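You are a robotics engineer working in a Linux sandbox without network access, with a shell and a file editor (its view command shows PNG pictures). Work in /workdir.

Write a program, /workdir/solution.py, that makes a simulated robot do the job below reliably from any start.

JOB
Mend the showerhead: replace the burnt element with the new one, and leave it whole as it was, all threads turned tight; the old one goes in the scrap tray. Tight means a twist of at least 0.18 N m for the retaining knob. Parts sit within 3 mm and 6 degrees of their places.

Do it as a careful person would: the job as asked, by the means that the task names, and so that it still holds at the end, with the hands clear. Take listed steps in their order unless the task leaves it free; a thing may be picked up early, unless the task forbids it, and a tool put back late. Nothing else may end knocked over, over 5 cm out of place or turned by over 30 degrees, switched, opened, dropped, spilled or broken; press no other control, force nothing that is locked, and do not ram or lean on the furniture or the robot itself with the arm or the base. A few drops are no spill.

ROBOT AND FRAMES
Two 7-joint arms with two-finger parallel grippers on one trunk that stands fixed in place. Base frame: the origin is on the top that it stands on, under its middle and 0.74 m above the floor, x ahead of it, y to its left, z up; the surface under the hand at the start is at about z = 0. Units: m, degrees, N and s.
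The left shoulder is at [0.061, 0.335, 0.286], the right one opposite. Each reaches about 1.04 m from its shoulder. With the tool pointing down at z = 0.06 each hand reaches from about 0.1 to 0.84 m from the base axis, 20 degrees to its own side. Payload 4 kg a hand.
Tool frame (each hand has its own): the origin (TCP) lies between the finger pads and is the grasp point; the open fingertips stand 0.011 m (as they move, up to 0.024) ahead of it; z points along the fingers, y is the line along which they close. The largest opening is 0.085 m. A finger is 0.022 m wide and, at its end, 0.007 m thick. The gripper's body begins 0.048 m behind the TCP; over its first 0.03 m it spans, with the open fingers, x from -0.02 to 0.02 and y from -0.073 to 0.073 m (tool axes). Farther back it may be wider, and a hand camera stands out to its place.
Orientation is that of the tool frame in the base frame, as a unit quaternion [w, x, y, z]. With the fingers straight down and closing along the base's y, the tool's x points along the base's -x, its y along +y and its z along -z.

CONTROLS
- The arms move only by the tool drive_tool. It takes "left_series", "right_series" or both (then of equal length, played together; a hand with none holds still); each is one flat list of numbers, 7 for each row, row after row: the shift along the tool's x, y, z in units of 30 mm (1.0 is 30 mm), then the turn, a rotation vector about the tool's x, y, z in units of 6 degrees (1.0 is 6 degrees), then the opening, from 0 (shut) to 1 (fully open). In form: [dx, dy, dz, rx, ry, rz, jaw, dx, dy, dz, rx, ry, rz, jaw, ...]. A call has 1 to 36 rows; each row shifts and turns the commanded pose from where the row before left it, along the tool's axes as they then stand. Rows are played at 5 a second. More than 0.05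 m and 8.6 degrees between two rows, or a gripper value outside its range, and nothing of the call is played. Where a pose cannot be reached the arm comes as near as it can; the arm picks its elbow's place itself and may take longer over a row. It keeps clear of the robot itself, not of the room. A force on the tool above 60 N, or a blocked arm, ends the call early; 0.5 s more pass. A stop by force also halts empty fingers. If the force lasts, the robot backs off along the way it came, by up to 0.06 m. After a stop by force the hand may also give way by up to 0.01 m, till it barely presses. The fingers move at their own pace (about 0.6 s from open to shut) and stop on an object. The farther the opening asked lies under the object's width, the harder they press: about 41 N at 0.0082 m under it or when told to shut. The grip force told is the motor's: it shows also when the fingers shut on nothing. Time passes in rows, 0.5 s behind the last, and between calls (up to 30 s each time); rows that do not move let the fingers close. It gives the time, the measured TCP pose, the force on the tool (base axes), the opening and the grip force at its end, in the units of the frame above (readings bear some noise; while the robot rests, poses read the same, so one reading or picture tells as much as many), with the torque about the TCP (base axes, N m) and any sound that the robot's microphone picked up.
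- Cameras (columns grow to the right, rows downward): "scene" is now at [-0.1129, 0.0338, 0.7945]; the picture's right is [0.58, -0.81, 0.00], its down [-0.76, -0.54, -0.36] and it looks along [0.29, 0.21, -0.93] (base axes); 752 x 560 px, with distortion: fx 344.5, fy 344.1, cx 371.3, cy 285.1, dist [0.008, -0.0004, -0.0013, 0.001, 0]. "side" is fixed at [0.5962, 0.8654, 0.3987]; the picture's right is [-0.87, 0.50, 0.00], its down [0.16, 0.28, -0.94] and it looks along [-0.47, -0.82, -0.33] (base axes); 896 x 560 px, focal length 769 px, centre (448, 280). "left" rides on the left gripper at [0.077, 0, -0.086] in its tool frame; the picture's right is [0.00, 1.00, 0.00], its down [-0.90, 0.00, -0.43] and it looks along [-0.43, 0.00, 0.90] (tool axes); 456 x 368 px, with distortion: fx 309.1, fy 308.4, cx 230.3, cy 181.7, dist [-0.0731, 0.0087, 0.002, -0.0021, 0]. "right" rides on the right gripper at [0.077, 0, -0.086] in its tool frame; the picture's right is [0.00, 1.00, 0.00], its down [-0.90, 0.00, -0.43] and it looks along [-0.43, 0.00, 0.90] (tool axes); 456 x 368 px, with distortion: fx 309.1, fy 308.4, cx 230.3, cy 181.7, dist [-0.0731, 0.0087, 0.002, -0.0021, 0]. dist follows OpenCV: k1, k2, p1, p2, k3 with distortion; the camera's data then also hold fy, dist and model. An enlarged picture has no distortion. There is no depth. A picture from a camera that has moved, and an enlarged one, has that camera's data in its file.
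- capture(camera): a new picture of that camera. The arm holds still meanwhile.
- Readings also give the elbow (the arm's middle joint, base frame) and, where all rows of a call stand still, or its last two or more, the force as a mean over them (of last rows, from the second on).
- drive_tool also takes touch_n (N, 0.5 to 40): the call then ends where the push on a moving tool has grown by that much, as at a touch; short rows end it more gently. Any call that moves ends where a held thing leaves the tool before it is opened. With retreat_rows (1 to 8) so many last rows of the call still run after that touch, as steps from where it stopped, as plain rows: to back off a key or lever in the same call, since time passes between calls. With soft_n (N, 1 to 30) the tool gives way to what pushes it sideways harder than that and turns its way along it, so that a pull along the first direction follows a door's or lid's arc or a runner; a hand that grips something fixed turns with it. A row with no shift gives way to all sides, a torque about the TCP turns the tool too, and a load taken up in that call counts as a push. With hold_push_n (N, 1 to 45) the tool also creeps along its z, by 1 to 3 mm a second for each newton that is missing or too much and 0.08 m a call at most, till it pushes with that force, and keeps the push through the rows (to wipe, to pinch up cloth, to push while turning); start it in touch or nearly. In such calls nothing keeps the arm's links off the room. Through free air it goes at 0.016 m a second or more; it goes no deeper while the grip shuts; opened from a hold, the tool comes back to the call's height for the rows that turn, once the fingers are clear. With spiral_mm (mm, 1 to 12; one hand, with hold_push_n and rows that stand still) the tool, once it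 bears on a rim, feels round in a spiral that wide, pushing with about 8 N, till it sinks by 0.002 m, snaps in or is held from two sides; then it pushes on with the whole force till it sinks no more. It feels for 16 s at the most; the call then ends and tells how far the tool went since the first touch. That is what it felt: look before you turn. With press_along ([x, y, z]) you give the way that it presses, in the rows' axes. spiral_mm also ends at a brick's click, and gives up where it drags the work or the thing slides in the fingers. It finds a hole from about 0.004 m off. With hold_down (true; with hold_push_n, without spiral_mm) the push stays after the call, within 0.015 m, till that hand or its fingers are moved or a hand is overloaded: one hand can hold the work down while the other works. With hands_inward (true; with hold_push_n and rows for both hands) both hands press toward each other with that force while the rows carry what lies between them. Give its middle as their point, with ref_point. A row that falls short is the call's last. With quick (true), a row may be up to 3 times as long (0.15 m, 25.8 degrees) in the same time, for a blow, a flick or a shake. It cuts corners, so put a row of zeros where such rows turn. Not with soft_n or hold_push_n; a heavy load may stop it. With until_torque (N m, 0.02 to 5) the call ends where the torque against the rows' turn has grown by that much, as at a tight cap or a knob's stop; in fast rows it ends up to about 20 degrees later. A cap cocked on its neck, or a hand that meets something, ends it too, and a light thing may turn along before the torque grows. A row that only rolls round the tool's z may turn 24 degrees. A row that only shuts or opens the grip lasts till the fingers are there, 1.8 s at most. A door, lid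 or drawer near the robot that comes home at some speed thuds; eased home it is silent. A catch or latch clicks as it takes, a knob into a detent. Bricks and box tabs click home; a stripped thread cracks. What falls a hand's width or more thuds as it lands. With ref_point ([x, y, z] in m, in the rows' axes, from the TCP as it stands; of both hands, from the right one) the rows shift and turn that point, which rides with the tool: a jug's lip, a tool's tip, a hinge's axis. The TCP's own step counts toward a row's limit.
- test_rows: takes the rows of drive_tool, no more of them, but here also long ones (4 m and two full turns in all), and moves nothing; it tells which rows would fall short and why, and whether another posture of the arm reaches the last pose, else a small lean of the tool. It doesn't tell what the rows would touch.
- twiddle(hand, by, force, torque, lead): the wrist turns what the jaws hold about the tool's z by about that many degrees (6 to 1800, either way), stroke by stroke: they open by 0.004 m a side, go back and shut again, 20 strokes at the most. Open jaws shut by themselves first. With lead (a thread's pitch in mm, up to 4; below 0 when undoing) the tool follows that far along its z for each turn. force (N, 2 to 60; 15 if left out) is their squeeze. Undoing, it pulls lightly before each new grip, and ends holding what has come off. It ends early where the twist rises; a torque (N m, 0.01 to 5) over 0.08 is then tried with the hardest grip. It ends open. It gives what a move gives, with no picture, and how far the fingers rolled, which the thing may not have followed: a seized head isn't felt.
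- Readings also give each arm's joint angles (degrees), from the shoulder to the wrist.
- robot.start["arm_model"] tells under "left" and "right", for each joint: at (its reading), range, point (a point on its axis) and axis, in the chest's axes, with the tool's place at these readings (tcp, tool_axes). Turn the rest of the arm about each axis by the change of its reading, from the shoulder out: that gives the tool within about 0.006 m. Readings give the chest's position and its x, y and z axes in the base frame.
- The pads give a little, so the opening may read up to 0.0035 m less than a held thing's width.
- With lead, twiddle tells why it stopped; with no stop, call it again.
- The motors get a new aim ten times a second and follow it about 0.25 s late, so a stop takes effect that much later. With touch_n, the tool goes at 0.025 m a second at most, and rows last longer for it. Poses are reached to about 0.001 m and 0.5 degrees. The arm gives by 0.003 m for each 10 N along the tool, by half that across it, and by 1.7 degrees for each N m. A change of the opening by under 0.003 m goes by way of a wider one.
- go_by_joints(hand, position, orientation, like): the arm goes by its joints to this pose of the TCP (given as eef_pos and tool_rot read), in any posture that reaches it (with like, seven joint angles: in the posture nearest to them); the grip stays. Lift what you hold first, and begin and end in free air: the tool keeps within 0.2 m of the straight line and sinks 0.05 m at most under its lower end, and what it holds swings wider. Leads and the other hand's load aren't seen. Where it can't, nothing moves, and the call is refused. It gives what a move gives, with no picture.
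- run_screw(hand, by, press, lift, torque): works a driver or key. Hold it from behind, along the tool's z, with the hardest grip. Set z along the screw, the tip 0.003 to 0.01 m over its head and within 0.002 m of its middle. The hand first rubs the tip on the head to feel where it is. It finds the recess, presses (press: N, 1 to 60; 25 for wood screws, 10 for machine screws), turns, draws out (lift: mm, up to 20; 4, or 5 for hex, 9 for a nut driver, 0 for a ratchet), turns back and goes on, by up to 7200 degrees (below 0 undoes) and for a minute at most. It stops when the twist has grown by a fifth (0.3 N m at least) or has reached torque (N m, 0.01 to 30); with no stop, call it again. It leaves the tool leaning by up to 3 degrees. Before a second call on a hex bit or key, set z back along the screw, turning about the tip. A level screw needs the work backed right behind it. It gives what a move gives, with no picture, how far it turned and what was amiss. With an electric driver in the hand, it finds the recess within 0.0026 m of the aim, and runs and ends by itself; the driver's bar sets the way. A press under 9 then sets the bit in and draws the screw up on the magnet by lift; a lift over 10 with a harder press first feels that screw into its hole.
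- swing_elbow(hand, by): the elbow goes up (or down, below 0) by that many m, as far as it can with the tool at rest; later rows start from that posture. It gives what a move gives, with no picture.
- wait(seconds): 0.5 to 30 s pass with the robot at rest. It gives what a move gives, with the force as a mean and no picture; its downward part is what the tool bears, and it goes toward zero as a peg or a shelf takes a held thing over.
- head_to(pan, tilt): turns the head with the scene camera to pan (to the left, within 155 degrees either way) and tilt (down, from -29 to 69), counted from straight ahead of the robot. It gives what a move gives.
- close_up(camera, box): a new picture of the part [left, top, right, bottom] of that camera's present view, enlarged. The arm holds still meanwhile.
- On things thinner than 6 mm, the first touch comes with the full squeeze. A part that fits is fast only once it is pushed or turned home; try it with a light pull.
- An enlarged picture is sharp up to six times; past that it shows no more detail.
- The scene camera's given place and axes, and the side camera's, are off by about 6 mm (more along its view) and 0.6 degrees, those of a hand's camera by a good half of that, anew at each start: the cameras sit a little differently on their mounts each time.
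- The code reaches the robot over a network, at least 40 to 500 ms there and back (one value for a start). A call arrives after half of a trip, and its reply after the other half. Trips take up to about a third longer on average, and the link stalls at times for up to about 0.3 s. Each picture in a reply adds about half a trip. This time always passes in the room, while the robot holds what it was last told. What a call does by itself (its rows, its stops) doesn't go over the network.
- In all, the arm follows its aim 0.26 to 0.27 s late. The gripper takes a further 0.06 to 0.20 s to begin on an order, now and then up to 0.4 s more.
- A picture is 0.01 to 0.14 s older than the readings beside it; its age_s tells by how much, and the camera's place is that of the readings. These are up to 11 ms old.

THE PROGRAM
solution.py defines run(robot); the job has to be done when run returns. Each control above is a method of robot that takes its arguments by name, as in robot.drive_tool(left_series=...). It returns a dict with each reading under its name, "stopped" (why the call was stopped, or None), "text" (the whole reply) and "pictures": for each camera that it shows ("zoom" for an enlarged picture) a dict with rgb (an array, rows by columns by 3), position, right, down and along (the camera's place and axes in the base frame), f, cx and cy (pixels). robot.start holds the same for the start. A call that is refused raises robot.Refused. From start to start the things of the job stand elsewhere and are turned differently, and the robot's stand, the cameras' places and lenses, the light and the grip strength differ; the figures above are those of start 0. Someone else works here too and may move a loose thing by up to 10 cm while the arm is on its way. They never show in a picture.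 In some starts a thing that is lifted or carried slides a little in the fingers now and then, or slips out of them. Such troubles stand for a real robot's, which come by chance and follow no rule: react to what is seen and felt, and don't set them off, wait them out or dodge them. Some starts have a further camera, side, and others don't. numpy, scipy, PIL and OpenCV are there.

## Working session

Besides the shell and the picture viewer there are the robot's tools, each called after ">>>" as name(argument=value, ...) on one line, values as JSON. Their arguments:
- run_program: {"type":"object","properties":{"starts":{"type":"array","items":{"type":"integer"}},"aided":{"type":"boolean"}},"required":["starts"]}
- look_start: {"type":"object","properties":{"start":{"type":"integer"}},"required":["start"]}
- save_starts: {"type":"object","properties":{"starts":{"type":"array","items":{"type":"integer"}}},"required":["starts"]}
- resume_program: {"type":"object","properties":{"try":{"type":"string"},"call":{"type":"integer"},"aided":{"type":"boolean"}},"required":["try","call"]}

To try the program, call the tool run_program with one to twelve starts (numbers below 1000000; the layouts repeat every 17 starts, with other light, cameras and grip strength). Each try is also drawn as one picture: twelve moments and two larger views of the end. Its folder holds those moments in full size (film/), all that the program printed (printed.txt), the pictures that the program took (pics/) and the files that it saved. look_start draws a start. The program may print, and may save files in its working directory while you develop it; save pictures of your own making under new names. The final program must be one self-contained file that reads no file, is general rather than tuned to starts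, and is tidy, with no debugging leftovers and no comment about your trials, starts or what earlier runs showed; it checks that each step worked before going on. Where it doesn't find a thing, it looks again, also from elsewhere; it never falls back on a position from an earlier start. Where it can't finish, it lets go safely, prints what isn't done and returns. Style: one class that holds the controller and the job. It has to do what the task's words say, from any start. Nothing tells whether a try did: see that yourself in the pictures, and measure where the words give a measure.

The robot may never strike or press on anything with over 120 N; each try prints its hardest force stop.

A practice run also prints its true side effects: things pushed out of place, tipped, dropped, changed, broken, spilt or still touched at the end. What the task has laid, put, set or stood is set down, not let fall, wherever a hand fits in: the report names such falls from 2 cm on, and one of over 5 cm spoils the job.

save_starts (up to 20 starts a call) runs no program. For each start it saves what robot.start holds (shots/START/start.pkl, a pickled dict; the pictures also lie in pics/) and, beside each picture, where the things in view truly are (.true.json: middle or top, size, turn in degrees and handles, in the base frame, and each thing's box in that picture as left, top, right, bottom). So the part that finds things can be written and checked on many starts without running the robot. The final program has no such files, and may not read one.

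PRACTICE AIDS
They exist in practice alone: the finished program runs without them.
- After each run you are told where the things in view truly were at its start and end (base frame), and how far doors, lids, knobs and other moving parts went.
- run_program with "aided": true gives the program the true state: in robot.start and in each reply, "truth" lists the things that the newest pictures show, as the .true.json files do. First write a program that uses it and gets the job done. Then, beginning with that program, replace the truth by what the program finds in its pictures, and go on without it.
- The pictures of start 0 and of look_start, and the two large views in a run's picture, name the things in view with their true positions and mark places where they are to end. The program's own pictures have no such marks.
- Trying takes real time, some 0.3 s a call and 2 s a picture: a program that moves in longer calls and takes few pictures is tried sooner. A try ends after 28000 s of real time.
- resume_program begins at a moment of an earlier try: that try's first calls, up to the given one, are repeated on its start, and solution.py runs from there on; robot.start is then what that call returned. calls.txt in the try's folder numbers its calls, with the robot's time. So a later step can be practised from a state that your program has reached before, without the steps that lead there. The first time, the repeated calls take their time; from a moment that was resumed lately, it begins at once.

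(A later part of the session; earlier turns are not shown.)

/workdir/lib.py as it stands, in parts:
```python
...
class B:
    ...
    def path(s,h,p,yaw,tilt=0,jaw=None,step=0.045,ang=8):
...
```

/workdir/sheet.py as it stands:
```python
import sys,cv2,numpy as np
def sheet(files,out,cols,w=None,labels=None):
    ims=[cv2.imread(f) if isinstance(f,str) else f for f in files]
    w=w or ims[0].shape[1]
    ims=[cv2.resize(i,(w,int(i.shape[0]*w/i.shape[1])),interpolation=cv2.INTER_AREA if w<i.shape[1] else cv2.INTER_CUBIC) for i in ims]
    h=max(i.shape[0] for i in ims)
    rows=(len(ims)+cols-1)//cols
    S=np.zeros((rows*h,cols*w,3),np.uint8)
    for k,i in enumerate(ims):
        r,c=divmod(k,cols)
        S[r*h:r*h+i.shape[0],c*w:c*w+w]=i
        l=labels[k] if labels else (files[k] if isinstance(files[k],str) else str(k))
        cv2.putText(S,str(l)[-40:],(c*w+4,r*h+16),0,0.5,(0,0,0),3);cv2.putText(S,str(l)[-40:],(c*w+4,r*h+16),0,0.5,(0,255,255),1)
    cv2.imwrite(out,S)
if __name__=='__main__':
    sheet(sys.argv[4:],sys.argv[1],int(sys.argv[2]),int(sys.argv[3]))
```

>>> run_program(starts=[161,162,163,164,165,166,167,168,169,170,171,172])

```text
start 161: the program ran to its end; ended at 605 s after 325 calls; force stops 0; side effects: none; picture: runs/039_start161/film.png
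truly, at the start (base frame, m): shower body middle [0.226, 0.009, 0.064], turned 147.0 degrees; spray rose middle [0.196, 0.029, 0.091], turned 147.0 degrees; new element middle [0.158, 0.154, 0.022], turned 157.0 degrees; retaining knob middle [0.196, 0.029, 0.125], turned 147.0 degrees; shower scrap top [0.255, -0.2, 0.004], turned -97.0 degrees; leaflet middle [0.643, -0.044, 0.133], turned -95.0 degrees; small orange t-shirt middle [0.429, 0.33, 0.023]; scrap tray middle [0.255, -0.2, 0.011], turned -97.0 degrees; small yellow t-shirt middle [0.424, -0.353, 0.021]; spares tray middle [0.267, 0.231, 0.011], turned -88.0 degrees; red plug middle [0.348, 0.445, 0.006], turned 55.0 degrees; red lead middle [0.463, 0.464, 0.002]; green plug middle [0.348, -0.485, 0.006], turned -77.0 degrees
truly, at the end (base frame, m): shower body middle [0.226, 0.01, 0.064], turned 149.0 degrees; spray rose middle [0.195, 0.029, 0.091], turned 148.0 degrees; new element middle [0.195, 0.029, 0.052], turned 148.0 degrees; retaining knob middle [0.195, 0.029, 0.125], turned 126.0 degrees; burnt element middle [0.261, -0.179, 0.026], turned 42.0 degrees; shower scrap top [0.255, -0.2, 0.004], turned -97.0 degrees; yellow plug middle [0.348, 0.561, 0.006], turned 69.0 degrees; green plug middle [0.348, -0.523, 0.006], turned -79.0 degrees; white plug middle [0.348, -0.6, 0.006], turned 89.0 degrees; blue plug middle [0.398, -0.543, 0.006], turned -75.0 degrees; blue plug middle [0.398, -0.581, 0.006], turned 86.0 degrees; green plug middle [0.348, -0.485, 0.006], turned -77.0 degrees; red plug middle [0.348, 0.483, 0.006], turned -84.0 degrees; red plug middle [0.348, 0.445, 0.006], turned 55.0 degrees; green lead middle [0.462, -0.504, 0.002]; red lead middle [0.463, 0.464, 0.002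]
The showerhead is mended.

start 162: the program ran to its end; ended at 716 s after 332 calls; force stops 0; side effects: none; picture: runs/039_start162/film.png
truly, at the start (base frame, m): shower body middle [0.098, 0.127, 0.064], turned 179.0 degrees; spray rose middle [0.062, 0.128, 0.091], turned 179.0 degrees; new element middle [0.26, 0.016, 0.022], turned -167.0 degrees; retaining knob middle [0.062, 0.128, 0.125], turned 179.0 degrees; shower scrap top [0.177, -0.184, 0.004], turned -77.0 degrees; leaflet middle [0.593, -0.008, 0.133], turned -91.0 degrees; small orange t-shirt middle [0.379, 0.38, 0.023]; red plug middle [0.298, 0.495, 0.006], turned 55.0 degrees; red lead middle [0.413, 0.514, 0.002]; red plug middle [0.298, 0.533, 0.006], turned -84.0 degrees; black plug middle [0.348, 0.553, 0.006], turned -75.0 degrees; black plug middle [0.348, 0.591, 0.006], turned -70.0 degrees; black lead middle [0.462, 0.572, 0.002]; spares tray middle [0.193, 0.299, 0.011], turned -94.0 degrees; scrap tray middle [0.177, -0.184, 0.011], turned -77.0 degrees; yellow plug middle [0.298, 0.611, 0.006], turned 69.0 degrees
truly, at the end (base frame, m): shower body middle [0.096, 0.13, 0.064], turned -180.0 degrees; spray rose middle [0.061, 0.13, 0.091], turned 180.0 degrees; new element middle [0.06, 0.13, 0.052], turned 178.0 degrees; retaining knob middle [0.06, 0.13, 0.125], turned 158.0 degrees; burnt element middle [0.173, -0.184, 0.026], turned -176.0 degrees; shower scrap top [0.177, -0.184, 0.004], turned -77.0 degrees; black plug middle [0.348, 0.553, 0.006], turned -75.0 degrees; blue plug middle [0.348, -0.531, 0.006], turned 86.0 degrees; black plug middle [0.348, 0.591, 0.006], turned -70.0 degrees; white plug middle [0.298, -0.55, 0.006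], turned 89.0 degrees; red plug middle [0.298, 0.533, 0.006], turned -84.0 degrees; blue plug middle [0.348, -0.493, 0.006], turned -75.0 degrees; yellow plug middle [0.298, 0.611, 0.006], turned 69.0 degrees; red plug middle [0.298, 0.495, 0.006], turned 55.0 degrees; green plug middle [0.298, -0.473, 0.006], turned -79.0 degrees; yellow plug middle [0.298, 0.649, 0.006], turned -80.0 degrees
The showerhead is mended.

start 163: the program ran to its end; ended at 607 s after 322 calls; force stops 0; side effects: none; picture: runs/039_start163/film.png
truly, at the start (base frame, m): shower body middle [0.22, -0.053, 0.064], turned -158.0 degrees; spray rose middle [0.187, -0.067, 0.091], turned -158.0 degrees; new element middle [0.208, 0.161, 0.026], turned -27.0 degrees; retaining knob middle [0.187, -0.067, 0.125], turned -158.0 degrees; shower scrap top [0.25, -0.256, 0.004], turned -89.0 degrees; small yellow t-shirt middle [0.424, -0.403, 0.021]; green lead middle [0.462, -0.554, 0.002]; blue lead middle [0.512, -0.612, 0.002]; leaflet middle [0.596, -0.058, 0.133], turned -92.0 degrees; blue plug middle [0.398, -0.593, 0.006], turned -75.0 degrees; green plug middle [0.348, -0.535, 0.006], turned -77.0 degrees; green plug middle [0.348, -0.573, 0.006], turned -79.0 degrees; blue plug middle [0.398, -0.631, 0.006], turned 86.0 degrees; white plug middle [0.348, -0.65, 0.006], turned 89.0 degrees; small orange t-shirt middle [0.429, 0.28, 0.023]; scrap tray middle [0.25, -0.256, 0.011], turned -89.0 degrees
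truly, at the end (base frame, m): shower body middle [0.219, -0.054, 0.064], turned -157.0 degrees; spray rose middle [0.186, -0.068, 0.091], turned -158.0 degrees; new element middle [0.186, -0.068, 0.052], turned -35.0 degrees; retaining knob middle [0.186, -0.068, 0.125], turned -164.0 degrees; burnt element middle [0.246, -0.249, 0.026], turned 123.0 degrees; shower scrap top [0.25, -0.256, 0.004], turned -89.0 degrees; yellow plug middle [0.348, 0.549, 0.006], turned -80.0 degrees; green plug middle [0.348, -0.573, 0.006], turned -79.0 degrees; green plug middle [0.348, -0.535, 0.006], turned -77.0 degrees; yellow plug middle [0.348, 0.511, 0.006], turned 69.0 degrees; blue plug middle [0.398, -0.593, 0.006], turned -75.0 degrees; black plug middle [0.398, 0.491, 0.006], turned -70.0 degrees; white plug middle [0.348, -0.65, 0.006], turned 89.0 degrees; blue plug middle [0.398, -0.631, 0.006], turned 86.0 degrees; black plug middle [0.398, 0.453, 0.006], turned -75.0 degrees; red plug middle [0.348, 0.433, 0.006], turned -84.0 degrees
The showerhead is mended.

start 164: the program ran to its end; ended at 691 s after 323 calls; force stops 0; side effects: none; picture: runs/039_start164/film.png
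truly, at the start (base frame, m): shower body middle [0.226, -0.109, 0.064], turned -162.0 degrees; spray rose middle [0.192, -0.121, 0.091], turned -162.0 degrees; new element middle [0.159, 0.086, 0.026], turned -135.0 degrees; retaining knob middle [0.192, -0.121, 0.125], turned -162.0 degrees; shower scrap top [0.207, -0.305, 0.004], turned -97.0 degrees; green lead middle [0.412, -0.604, 0.002]; blue lead middle [0.462, -0.662, 0.002]; blue plug middle [0.348, -0.643, 0.006], turned -75.0 degrees; blue plug middle [0.348, -0.681, 0.006], turned 86.0 degrees; green plug middle [0.298, -0.623, 0.006], turned -79.0 degrees; green plug middle [0.298, -0.585, 0.006], turned -77.0 degrees; small yellow t-shirt middle [0.374, -0.453, 0.021]; white plug middle [0.298, -0.7, 0.006], turned 89.0 degrees; leaflet middle [0.539, -0.156, 0.133], turned -87.0 degrees
truly, at the end (base frame, m): shower body middle [0.224, -0.111, 0.064], turned -161.0 degrees; spray rose middle [0.189, -0.123, 0.091], turned -161.0 degrees; new element middle [0.19, -0.123, 0.052], turned -154.0 degrees; retaining knob middle [0.19, -0.123, 0.125], turned -69.0 degrees; burnt element middle [0.186, -0.308, 0.026], turned 145.0 degrees; shower scrap top [0.207, -0.305, 0.004], turned -97.0 degrees; green plug middle [0.298, -0.585, 0.006], turned -77.0 degrees; small yellow t-shirt middle [0.374, -0.453, 0.021]; yellow plug middle [0.298, 0.499, 0.006], turned -80.0 degrees; green plug middle [0.298, -0.623, 0.006], turned -79.0 degrees; blue plug middle [0.348, -0.643, 0.006], turned -75.0 degrees; green lead middle [0.412, -0.604, 0.002]; yellow plug middle [0.298, 0.461, 0.006], turned 69.0 degrees; black plug middle [0.348, 0.441, 0.006], turned -70.0 degrees; yellow lead middle [0.412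, 0.48, 0.002]; blue plug middle [0.348, -0.681, 0.006], turned 86.0 degrees
The showerhead is mended.

start 165: the program ran to its end; ended at 732 s after 335 calls; force stops 0; side effects: none; picture: runs/039_start165/film.png
truly, at the start (base frame, m): shower body middle [0.212, -0.084, 0.064], turned -176.0 degrees; spray rose middle [0.176, -0.087, 0.091], turned -176.0 degrees; new element middle [0.222, 0.055, 0.022], turned 6.0 degrees; retaining knob middle [0.176, -0.087, 0.125], turned -176.0 degrees; shower scrap top [0.249, -0.264, 0.004], turned -93.0 degrees; small yellow t-shirt middle [0.424, -0.403, 0.021]; leaflet middle [0.649, -0.048, 0.133], turned -94.0 degrees; green plug middle [0.348, -0.535, 0.006], turned -77.0 degrees; green lead middle [0.462, -0.554, 0.002]; green plug middle [0.348, -0.573, 0.006], turned -79.0 degrees; blue plug middle [0.398, -0.593, 0.006], turned -75.0 degrees; blue plug middle [0.398, -0.631, 0.006], turned 86.0 degrees; blue lead middle [0.512, -0.612, 0.002]; white plug middle [0.348, -0.65, 0.006], turned 89.0 degrees; scrap tray middle [0.249, -0.264, 0.011], turned -93.0 degrees; small orange t-shirt middle [0.429, 0.28, 0.023]
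truly, at the end (base frame, m): shower body middle [0.209, -0.084, 0.064], turned -179.0 degrees; spray rose middle [0.173, -0.084, 0.091], turned -179.0 degrees; new element middle [0.173, -0.085, 0.052], turned -9.0 degrees; retaining knob middle [0.173, -0.085, 0.125], turned 165.0 degrees; burnt element middle [0.251, -0.26, 0.026], turned -176.0 degrees; shower scrap top [0.249, -0.264, 0.004], turned -93.0 degrees; green plug middle [0.348, -0.573, 0.006], turned -79.0 degrees; yellow plug middle [0.348, 0.549, 0.006], turned -80.0 degrees; green plug middle [0.348, -0.535, 0.006], turned -77.0 degrees; yellow plug middle [0.348, 0.511, 0.006], turned 69.0 degrees; blue plug middle [0.398, -0.593, 0.006], turned -75.0 degrees; white plug middle [0.348, -0.65, 0.006], turned 89.0 degrees; blue plug middle [0.398, -0.631, 0.006], turned 86.0 degrees; black plug middle [0.398, 0.491, 0.006], turned -70.0 degrees; black plug middle [0.398, 0.453, 0.006], turned -75.0 degrees; red plug middle [0.348, 0.433, 0.006], turned -84.0 degrees
Trouble: the fingers missed the knob.
The showerhead is mended.

start 166: the program ran to its end; ended at 625 s after 338 calls; force stops 0; side effects: none; picture: runs/039_start166/film.png
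truly, at the start (base frame, m): shower body middle [0.219, 0.152, 0.064], turned 168.0 degrees; spray rose middle [0.183, 0.16, 0.091], turned 168.0 degrees; new element middle [0.171, 0.287, 0.026], turned -170.0 degrees; retaining knob middle [0.183, 0.16, 0.125], turned 168.0 degrees; shower scrap top [0.204, -0.115, 0.004], turned -86.0 degrees; leaflet middle [0.603, 0.036, 0.133], turned -88.0 degrees; red lead middle [0.413, 0.564, 0.002]; black lead middle [0.462, 0.622, 0.002]; small orange t-shirt middle [0.379, 0.43, 0.023]; black plug middle [0.348, 0.603, 0.006], turned -75.0 degrees; yellow lead middle [0.412, 0.68, 0.002]; black plug middle [0.348, 0.641, 0.006], turned -70.0 degrees; red plug middle [0.298, 0.545, 0.006], turned 55.0 degrees; scrap tray middle [0.204, -0.115, 0.011], turned -86.0 degrees; small yellow t-shirt middle [0.374, -0.253, 0.021]; spares tray middle [0.204, 0.326, 0.011], turned -90.0 degrees
truly, at the end (base frame, m): shower body middle [0.218, 0.153, 0.064], turned 168.0 degrees; spray rose middle [0.183, 0.161, 0.091], turned 168.0 degrees; new element middle [0.183, 0.16, 0.052], turned -114.0 degrees; retaining knob middle [0.183, 0.16, 0.125], turned 129.0 degrees; burnt element middle [0.191, -0.099, 0.026], turned 162.0 degrees; shower scrap top [0.204, -0.115, 0.004], turned -86.0 degrees; black plug middle [0.348, 0.603, 0.006], turned -75.0 degrees; red plug middle [0.298, 0.545, 0.006], turned 55.0 degrees; white plug middle [0.298, -0.5, 0.006], turned 89.0 degrees; blue plug middle [0.348, -0.481, 0.006], turned 86.0 degrees; black plug middle [0.348, 0.641, 0.006], turned -70.0 degrees; red lead middle [0.413, 0.564, 0.002]; small orange t-shirt middle [0.379, 0.43, 0.023]; blue plug middle [0.348, -0.443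, 0.006], turned -75.0 degrees; green plug middle [0.298, -0.423, 0.006], turned -79.0 degrees; black lead middle [0.462, 0.622, 0.002]
The showerhead is mended.

start 167: the program ran to its end; ended at 621 s after 338 calls; force stops 0; side effects: none; picture: runs/039_start167/film.png
truly, at the start (base frame, m): shower body middle [0.219, 0.027, 0.064], turned 145.0 degrees; spray rose middle [0.19, 0.048, 0.091], turned 145.0 degrees; new element middle [0.036, 0.171, 0.022], turned -125.0 degrees; retaining knob middle [0.19, 0.048, 0.125], turned 145.0 degrees; shower scrap top [0.192, -0.237, 0.004], turned -92.0 degrees; small orange t-shirt middle [0.379, 0.33, 0.023]; leaflet middle [0.585, 0.012, 0.133], turned -95.0 degrees; red lead middle [0.413, 0.464, 0.002]; red plug middle [0.298, 0.445, 0.006], turned 55.0 degrees; black lead middle [0.462, 0.522, 0.002]; black plug middle [0.348, 0.503, 0.006], turned -75.0 degrees; red plug middle [0.298, 0.483, 0.006], turned -84.0 degrees; spares tray middle [0.215, 0.217, 0.011], turned -89.0 degrees; black plug middle [0.348, 0.541, 0.006], turned -70.0 degrees; small yellow t-shirt middle [0.374, -0.353, 0.021]; yellow lead middle [0.412, 0.58, 0.002]
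truly, at the end (base frame, m): shower body middle [0.219, 0.03, 0.064], turned 144.0 degrees; spray rose middle [0.189, 0.051, 0.091], turned 144.0 degrees; new element middle [0.189, 0.051, 0.052], turned -86.0 degrees; retaining knob middle [0.189, 0.051, 0.125], turned 11.0 degrees; burnt element middle [0.207, -0.211, 0.026], turned 67.0 degrees; shower scrap top [0.192, -0.237, 0.004], turned -92.0 degrees; blue plug middle [0.348, -0.543, 0.006], turned -75.0 degrees; black plug middle [0.348, 0.541, 0.006], turned -70.0 degrees; blue plug middle [0.348, -0.581, 0.006], turned 86.0 degrees; yellow plug middle [0.298, 0.561, 0.006], turned 69.0 degrees; green plug middle [0.298, -0.523, 0.006], turned -79.0 degrees; black plug middle [0.348, 0.503, 0.006], turned -75.0 degrees; yellow plug middle [0.298, 0.599, 0.006], turned -80.0 degrees; white plug middle [0.298, -0.6, 0.006], turned 89.0 degrees; green plug middle [0.298, -0.485, 0.006], turned -77.0 degrees; red plug middle [0.298, 0.483, 0.006], turned -84.0 degrees
The showerhead is mended.

start 168: the program ran to its end; ended at 719 s after 335 calls; force stops 0; side effects: none; picture: runs/039_start168/film.png
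truly, at the start (base frame, m): shower body middle [0.174, 0.104, 0.064], turned -163.0 degrees; spray rose middle [0.14, 0.093, 0.091], turned -163.0 degrees; new element middle [0.139, 0.234, 0.022], turned 94.0 degrees; retaining knob middle [0.14, 0.093, 0.125], turned -163.0 degrees; shower scrap top [0.246, -0.134, 0.004], turned -86.0 degrees; black plug middle [0.398, 0.603, 0.006], turned -75.0 degrees; black plug middle [0.398, 0.641, 0.006], turned -70.0 degrees; red lead middle [0.463, 0.564, 0.002]; yellow lead middle [0.462, 0.68, 0.002]; red plug middle [0.348, 0.583, 0.006], turned -84.0 degrees; black lead middle [0.512, 0.622, 0.002]; yellow plug middle [0.348, 0.661, 0.006], turned 69.0 degrees; red plug middle [0.348, 0.545, 0.006], turned 55.0 degrees; yellow plug middle [0.348, 0.699, 0.006], turned -80.0 degrees; small orange t-shirt middle [0.429, 0.43, 0.023]; leaflet middle [0.614, 0.096, 0.133], turned -90.0 degrees
truly, at the end (base frame, m): shower body middle [0.171, 0.104, 0.064], turned -163.0 degrees; spray rose middle [0.137, 0.093, 0.091], turned -162.0 degrees; new element middle [0.137, 0.093, 0.052], turned 165.0 degrees; retaining knob middle [0.137, 0.093, 0.125], turned 169.0 degrees; burnt element middle [0.25, -0.15, 0.026], turned 178.0 degrees; shower scrap top [0.246, -0.134, 0.004], turned -86.0 degrees; red plug middle [0.348, 0.545, 0.006], turned 55.0 degrees; red plug middle [0.348, 0.583, 0.006], turned -84.0 degrees; white plug middle [0.348, -0.5, 0.006], turned 89.0 degrees; black plug middle [0.398, 0.603, 0.006], turned -75.0 degrees; blue plug middle [0.398, -0.481, 0.006], turned 86.0 degrees; black plug middle [0.398, 0.641, 0.006], turned -70.0 degrees; yellow plug middle [0.348, 0.661, 0.006], turned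 69.0 degrees; small orange t-shirt middle [0.429, 0.43, 0.023]; blue plug middle [0.398, -0.443, 0.006], turned -75.0 degrees; red lead middle [0.463, 0.564, 0.002]
The showerhead is mended.

start 169: the program ran to its end; ended at 742 s after 352 calls; force stops 0; side effects: none; picture: runs/039_start169/film.png
truly, at the start (base frame, m): shower body middle [0.203, 0.185, 0.064], turned 172.0 degrees; spray rose middle [0.168, 0.19, 0.091], turned 172.0 degrees; new element middle [0.293, 0.352, 0.026], turned -31.0 degrees; retaining knob middle [0.168, 0.19, 0.125], turned 172.0 degrees; shower scrap top [0.234, -0.086, 0.004], turned -78.0 degrees; small orange t-shirt middle [0.429, 0.48, 0.023]; leaflet middle [0.632, 0.001, 0.133], turned -93.0 degrees; red plug middle [0.348, 0.595, 0.006], turned 55.0 degrees; red plug middle [0.348, 0.633, 0.006], turned -84.0 degrees; scrap tray middle [0.234, -0.086, 0.011], turned -78.0 degrees; red lead middle [0.463, 0.614, 0.002]; black plug middle [0.398, 0.653, 0.006], turned -75.0 degrees; spares tray middle [0.251, 0.367, 0.011], turned -87.0 degrees; small yellow t-shirt middle [0.424, -0.203, 0.021]; black plug middle [0.398, 0.691, 0.006], turned -70.0 degrees; yellow plug middle [0.348, 0.711, 0.006], turned 69.0 degrees
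truly, at the end (base frame, m): shower body middle [0.201, 0.188, 0.064], turned 171.0 degrees; spray rose middle [0.165, 0.194, 0.091], turned 172.0 degrees; new element middle [0.165, 0.193, 0.052], turned -24.0 degrees; retaining knob middle [0.165, 0.193, 0.125], turned 12.0 degrees; burnt element middle [0.23, -0.09, 0.026], turned 158.0 degrees; shower scrap top [0.234, -0.086, 0.004], turned -78.0 degrees; red plug middle [0.348, 0.595, 0.006], turned 55.0 degrees; small orange t-shirt middle [0.429, 0.48, 0.023]; red plug middle [0.348, 0.633, 0.006], turned -84.0 degrees; black plug middle [0.398, 0.653, 0.006], turned -75.0 degrees; white plug middle [0.348, -0.45, 0.006], turned 89.0 degrees; blue plug middle [0.398, -0.431, 0.006], turned 86.0 degrees; black plug middle [0.398, 0.691, 0.006], turned -70.0 degrees; red lead middle [0.463, 0.614, 0.002]; blue plug middle [0.398, -0.393, 0.006], turned -75.0 degrees; green plug middle [0.348, -0.373, 0.006], turned -79.0 degrees
The showerhead is mended.

start 170: the program ran to its end; ended at 745 s after 419 calls; force stops 0; side effects: none; picture: runs/039_start170/film.png
truly, at the start (base frame, m): shower body middle [0.152, 0.166, 0.064], turned 133.0 degrees; spray rose middle [0.127, 0.192, 0.091], turned 133.0 degrees; new element middle [0.263, 0.438, 0.026], turned -4.0 degrees; retaining knob middle [0.127, 0.192, 0.125], turned 133.0 degrees; shower scrap top [0.237, -0.074, 0.004], turned -88.0 degrees; small orange t-shirt middle [0.429, 0.48, 0.023]; red plug middle [0.348, 0.595, 0.006], turned 55.0 degrees; red plug middle [0.348, 0.633, 0.006], turned -84.0 degrees; black plug middle [0.398, 0.653, 0.006], turned -75.0 degrees; red lead middle [0.463, 0.614, 0.002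]; black plug middle [0.398, 0.691, 0.006], turned -70.0 degrees; leaflet middle [0.598, 0.156, 0.133], turned -89.0 degrees; yellow plug middle [0.348, 0.711, 0.006], turned 69.0 degrees; scrap tray middle [0.237, -0.074, 0.011], turned -88.0 degrees; black lead middle [0.512, 0.672, 0.002]; yellow plug middle [0.348, 0.749, 0.006], turned -80.0 degrees
truly, at the end (base frame, m): shower body middle [0.15, 0.171, 0.064], turned 137.0 degrees; strainer disc middle [0.124, 0.195, 0.09], turned 136.0 degrees; spray rose middle [0.124, 0.194, 0.091], turned 135.0 degrees; new element middle [0.124, 0.195, 0.052], turned -23.0 degrees; retaining knob middle [0.124, 0.195, 0.125], turned 128.0 degrees; burnt element middle [0.231, -0.08, 0.026], turned 158.0 degrees; shower scrap top [0.237, -0.074, 0.004], turned -88.0 degrees; red plug middle [0.348, 0.595, 0.006], turned 55.0 degrees; small orange t-shirt middle [0.429, 0.48, 0.023]; red plug middle [0.348, 0.633, 0.006], turned -84.0 degrees; black plug middle [0.398, 0.653, 0.006], turned -75.0 degrees; white plug middle [0.348, -0.45, 0.006], turned 89.0 degrees; blue plug middle [0.398, -0.431, 0.006], turned 86.0 degrees; black plug middle [0.398, 0.691, 0.006], turned -70.0 degrees; red lead middle [0.463, 0.614, 0.002]; yellow plug middle [0.348, 0.711, 0.006], turned 69.0 degrees
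The showerhead is mended.

start 171: the program ran to its end; ended at 641 s after 337 calls; force stops 0; side effects: none; picture: runs/039_start171/film.png
truly, at the start (base frame, m): shower body middle [0.279, -0.052, 0.064], turned -150.0 degrees; spray rose middle [0.248, -0.07, 0.091], turned -150.0 degrees; new element middle [0.162, 0.221, 0.026], turned -37.0 degrees; retaining knob middle [0.248, -0.07, 0.125], turned -150.0 degrees; shower scrap top [0.188, -0.278, 0.004], turned -89.0 degrees; leaflet middle [0.58, -0.007, 0.133], turned -90.0 degrees; small yellow t-shirt middle [0.374, -0.403, 0.021]; scrap tray middle [0.188, -0.278, 0.011], turned -89.0 degrees; green plug middle [0.298, -0.535, 0.006], turned -77.0 degrees; small orange t-shirt middle [0.379, 0.28, 0.023]; green lead middle [0.412, -0.554, 0.002]; green plug middle [0.298, -0.573, 0.006], turned -79.0 degrees
truly, at the end (base frame, m): shower body middle [0.278, -0.053, 0.064], turned -150.0 degrees; spray rose middle [0.247, -0.071, 0.091], turned -152.0 degrees; new element middle [0.247, -0.071, 0.052], turned -2.0 degrees; retaining knob middle [0.247, -0.071, 0.125], turned 57.0 degrees; burnt element middle [0.19, -0.283, 0.026], turned 155.0 degrees; shower scrap top [0.187, -0.278, 0.004], turned -89.0 degrees; blue plug middle [0.348, -0.593, 0.006], turned -75.0 degrees; green plug middle [0.298, -0.573, 0.006], turned -79.0 degrees; yellow plug middle [0.298, 0.549, 0.006], turned -80.0 degrees; green plug middle [0.298, -0.535, 0.006], turned -77.0 degrees; yellow plug middle [0.298, 0.511, 0.006], turned 69.0 degrees; black plug middle [0.348, 0.491, 0.006], turned -70.0 degrees; blue plug middle [0.348, -0.631, 0.006], turned 86.0 degrees; green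 lead middle [0.412, -0.554, 0.002]; yellow lead middle [0.412, 0.53, 0.002]; white plug middle [0.298, -0.65, 0.006], turned 89.0 degrees
The showerhead is mended.

start 172: the program ran to its end; ended at 599 s after 325 calls; force stops 0; side effects: none; picture: runs/039_start172/film.png
truly, at the start (base frame, m): shower body middle [0.255, -0.097, 0.064], turned -146.0 degrees; spray rose middle [0.226, -0.117, 0.091], turned -146.0 degrees; new element middle [0.204, 0.25, 0.022], turned 43.0 degrees; retaining knob middle [0.226, -0.117, 0.125], turned -146.0 degrees; shower scrap top [0.211, -0.294, 0.004], turned -102.0 degrees; green lead middle [0.412, -0.604, 0.002]; small yellow t-shirt middle [0.374, -0.453, 0.021]; blue lead middle [0.462, -0.662, 0.002]; leaflet middle [0.563, -0.154, 0.133], turned -89.0 degrees; small orange t-shirt middle [0.379, 0.23, 0.023]; green plug middle [0.298, -0.585, 0.006], turned -77.0 degrees; spares tray middle [0.202, 0.118, 0.011], turned -91.0 degrees; red lead middle [0.413, 0.364, 0.002]; red plug middle [0.298, 0.345, 0.006], turned 55.0 degrees; maize cup middle [0.88, 0.08, 0.168], turned 0.0 degrees; black plug middle [0.348, 0.403, 0.006], turned -75.0 degrees
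truly, at the end (base frame, m): shower body middle [0.253, -0.094, 0.064], turned -147.0 degrees; spray rose middle [0.223, -0.113, 0.091], turned -146.0 degrees; new element middle [0.223, -0.114, 0.052], turned 47.0 degrees; retaining knob middle [0.223, -0.114, 0.125], turned -177.0 degrees; burnt element middle [0.2, -0.311, 0.026], turned -138.0 degrees; shower scrap top [0.211, -0.294, 0.004], turned -102.0 degrees; green plug middle [0.298, -0.585, 0.006], turned -77.0 degrees; small yellow t-shirt middle [0.374, -0.453, 0.021]; yellow plug middle [0.298, 0.499, 0.006], turned -80.0 degrees; green plug middle [0.298, -0.623, 0.006], turned -79.0 degrees; blue plug middle [0.348, -0.643, 0.006], turned -75.0 degrees; green lead middle [0.412, -0.604, 0.002]; yellow plug middle [0.298, 0.461, 0.006], turned 69.0 degrees; black plug middle [0.348, 0.441, 0.006], turned -70.0 degrees; yellow lead middle [0.412, 0.48, 0.002]; blue plug middle [0.348, -0.681, 0.006], turned 86.0 degrees
The showerhead is mended.
```

```bash
cd /workdir; cd runs && python - <<'E'
import glob,sys
sys.path.insert(0,'..')
from sheet import sheet
for run,out in (('038','a'),('039','b')):
    ds=sorted(glob.glob(run+'_start*'))
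    sheet([sorted(glob.glob(d+'/film/*.png'))[-1] for d in ds],f'../v/{out}.png',4,480,[d for d in ds])
E
cd 039_start165; ls pics/*.png | sed 's/pics\///' | tail -n 26 | tr '\n' ' '; sed -n 250,280p calls.txt | tr '\n' ';'
```

```text
249_zoom.png 250_zoom.png 257_zoom.png 258_zoom.png 261_zoom.png 268_zoom.png 269_zoom.png 276_zoom.png 277_zoom.png 280_zoom.png 287_zoom.png 289_zoom.png 295_zoom.png 296_zoom.png 299_zoom.png 308_zoom.png 309_left.png 312_zoom.png 320_zoom.png 323_zoom.png 328_zoom.png 332_zoom.png 334_zoom.png 335_zoom.png 376_zoom.png 377_zoom.png 250 511.0 s close_up;251 514.5 s drive_tool;252 519.6 s drive_tool;253 521.3 s drive_tool;254 521.7 s test_rows;255 523.6 s drive_tool;256 524.0 s close_up;257 524.7 s close_up;258 525.4 s test_rows;259 527.3 s drive_tool;260 527.7 s close_up;261 531.0 s drive_tool;262 533.1 s drive_tool;263 534.8 s drive_tool;264 536.5 s drive_tool;265 541.0 s drive_tool;266 541.4 s test_rows;267 542.7 s drive_tool;268 543.1 s close_up;269 543.7 s capture;270 544.5 s test_rows;271 546.0 s drive_tool;272 546.3 s close_up;273 549.7 s drive_tool;274 551.8 s drive_tool;275 553.6 s drive_tool;276 555.3 s drive_tool;277 557.2 s drive_tool;278 559.3 s go_by_joints;279 560.4 s drive_tool;280 560.8 s close_up;
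```

View /workdir/v/a.png

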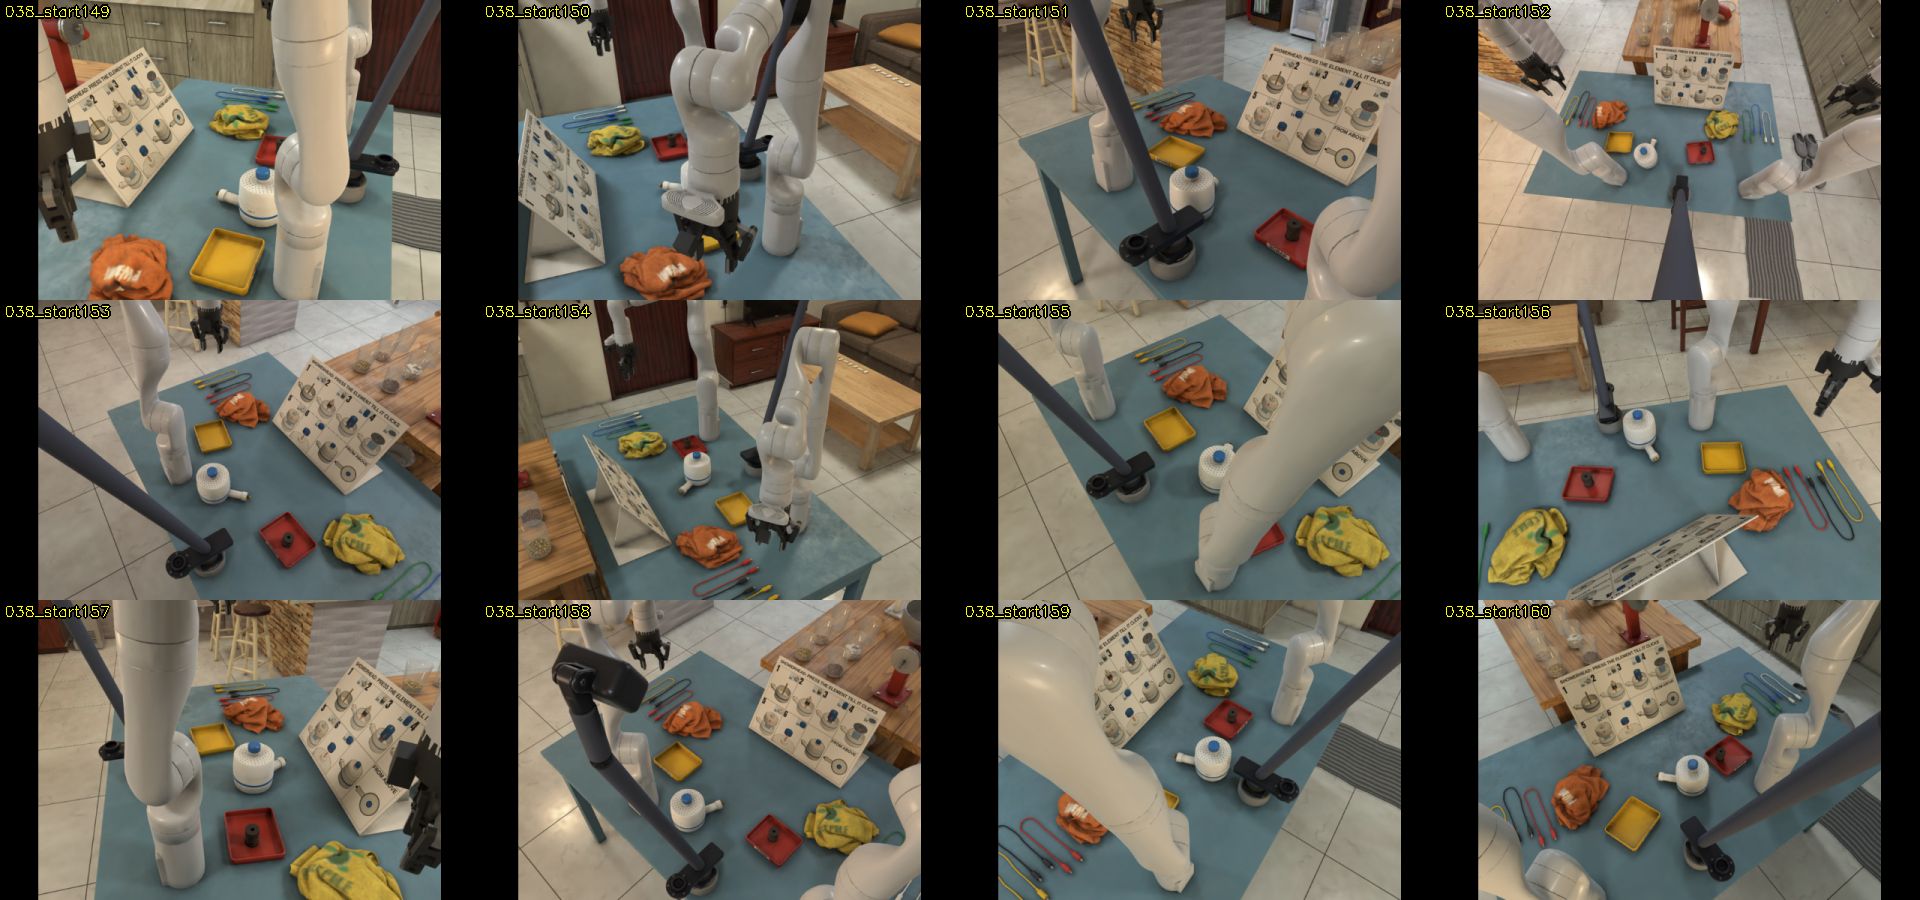

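View /workdir/v/b.png

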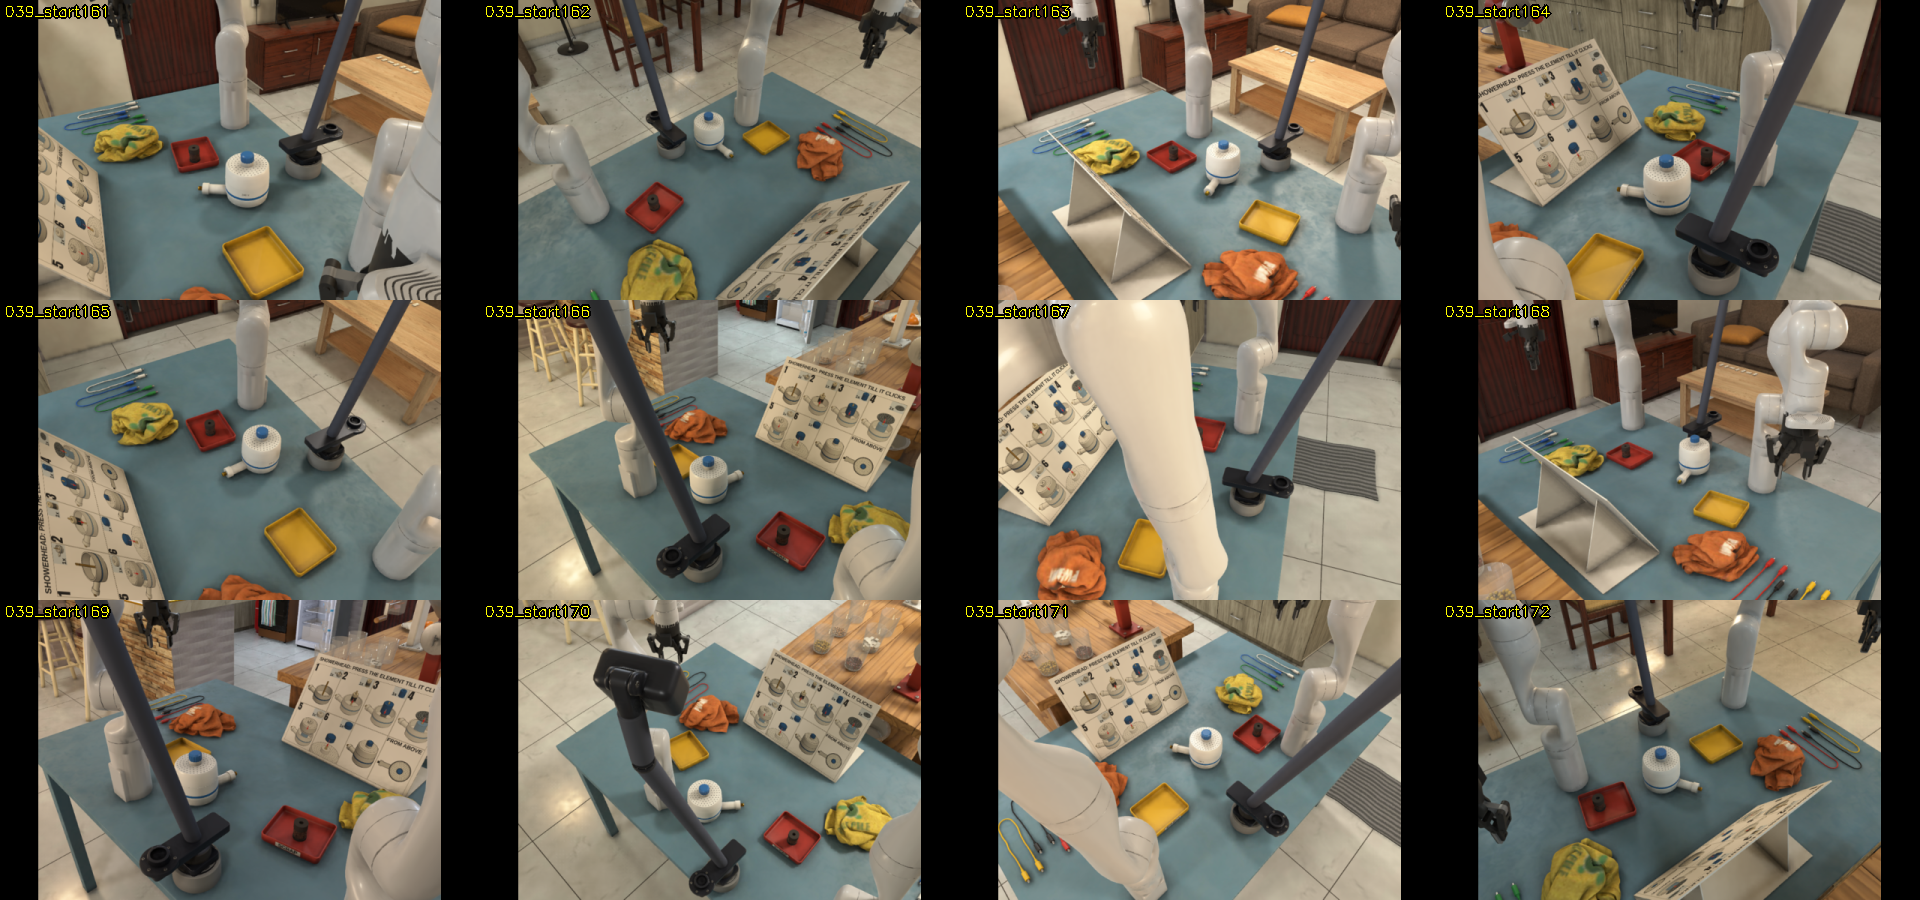

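```bash
cd /workdir/runs && python - <<'E'
import glob,sys
sys.path.insert(0,'..')
from sheet import sheet
fs=[]
for d in ('038_start149','038_start150','038_start155','039_start167'):
    p=sorted(glob.glob(d+'/pics/*.png'))
    fs+=[p[-24],p[-22],p[-19],p[-17],p[-14],p[-12],p[-1]]
fs+=[f'039_start165/pics/{n}.png' for n in ('299_zoom','308_zoom','309_left','312_zoom','334_zoom','376_zoom','377_zoom')]
sheet(fs,'../v/a.png',7,260,[f[9:12]+' '+f.split('/')[-1] for f in fs])
E
cd ..; md5sum solution.py final_v4.py runs/038_start149/solution.py runs/039_start172/solution.py
```

```text
e679ba3036223ef672ce795f355b6c6b  solution.py
e679ba3036223ef672ce795f355b6c6b  final_v4.py
e679ba3036223ef672ce795f355b6c6b  runs/038_start149/solution.py
e679ba3036223ef672ce795f355b6c6b  runs/039_start172/solution.py
```

View /workdir/v/a.png

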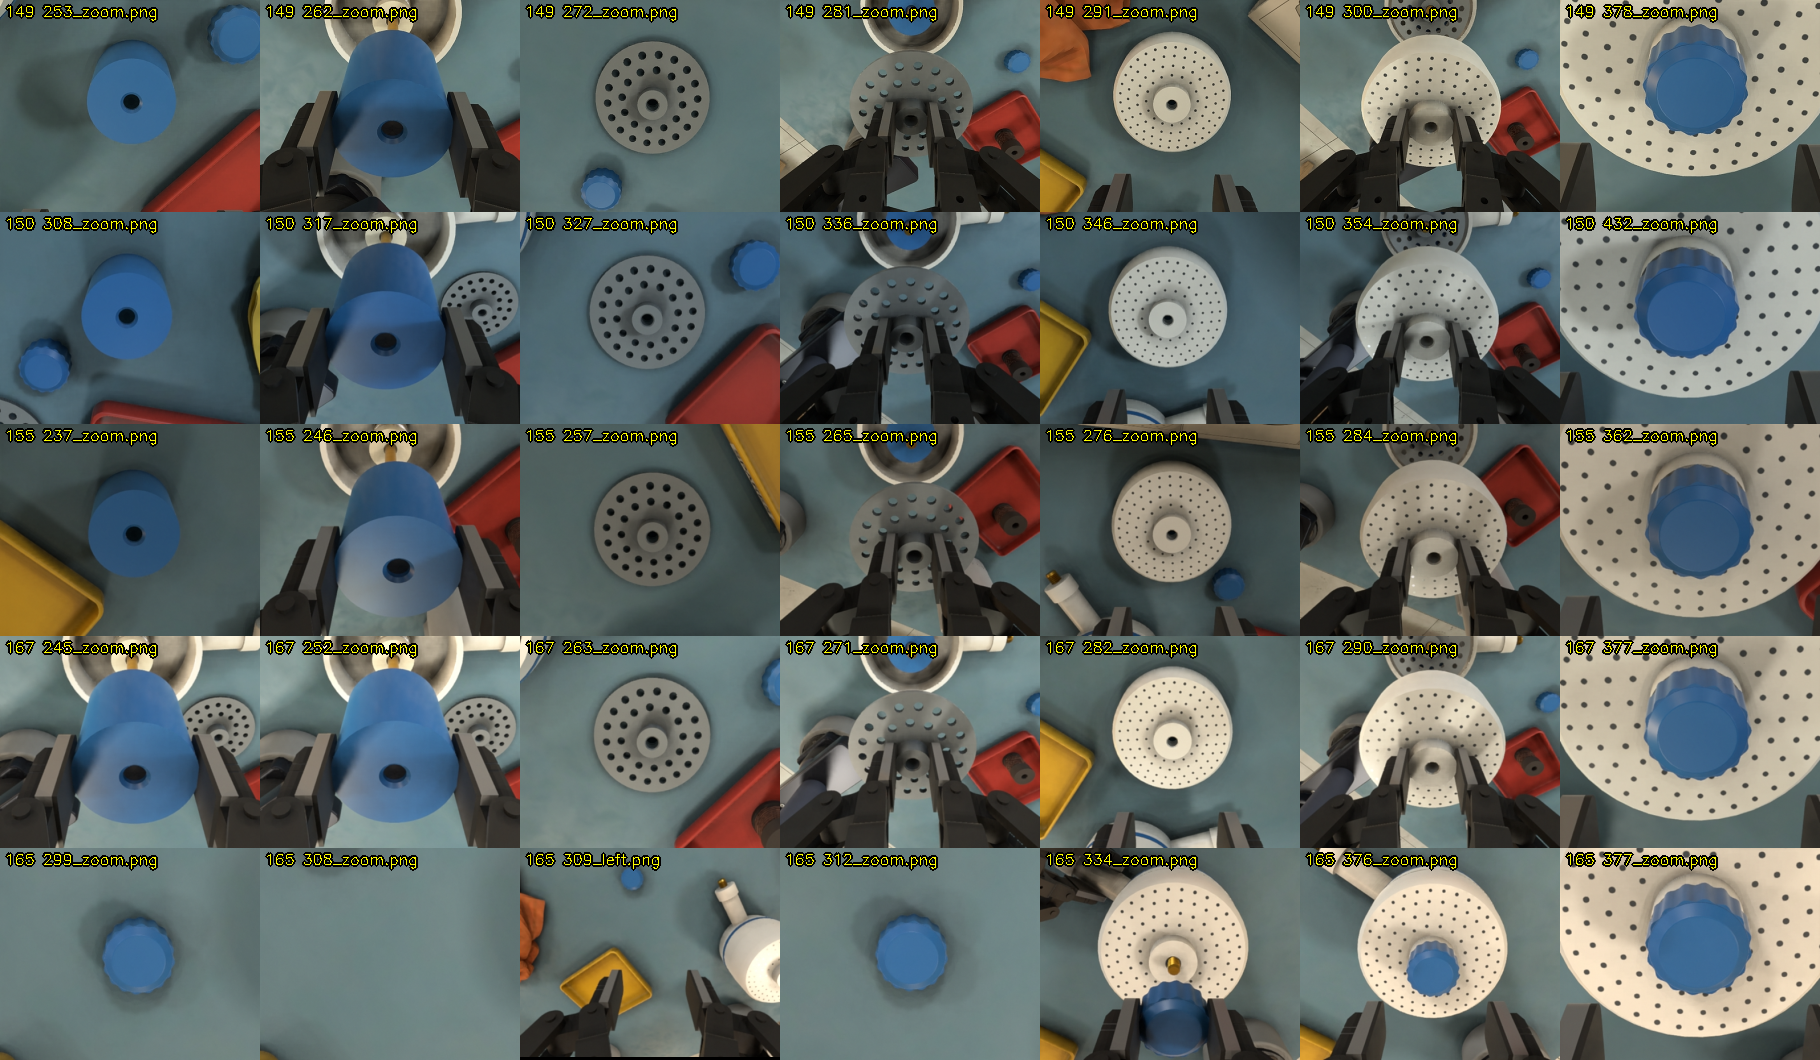

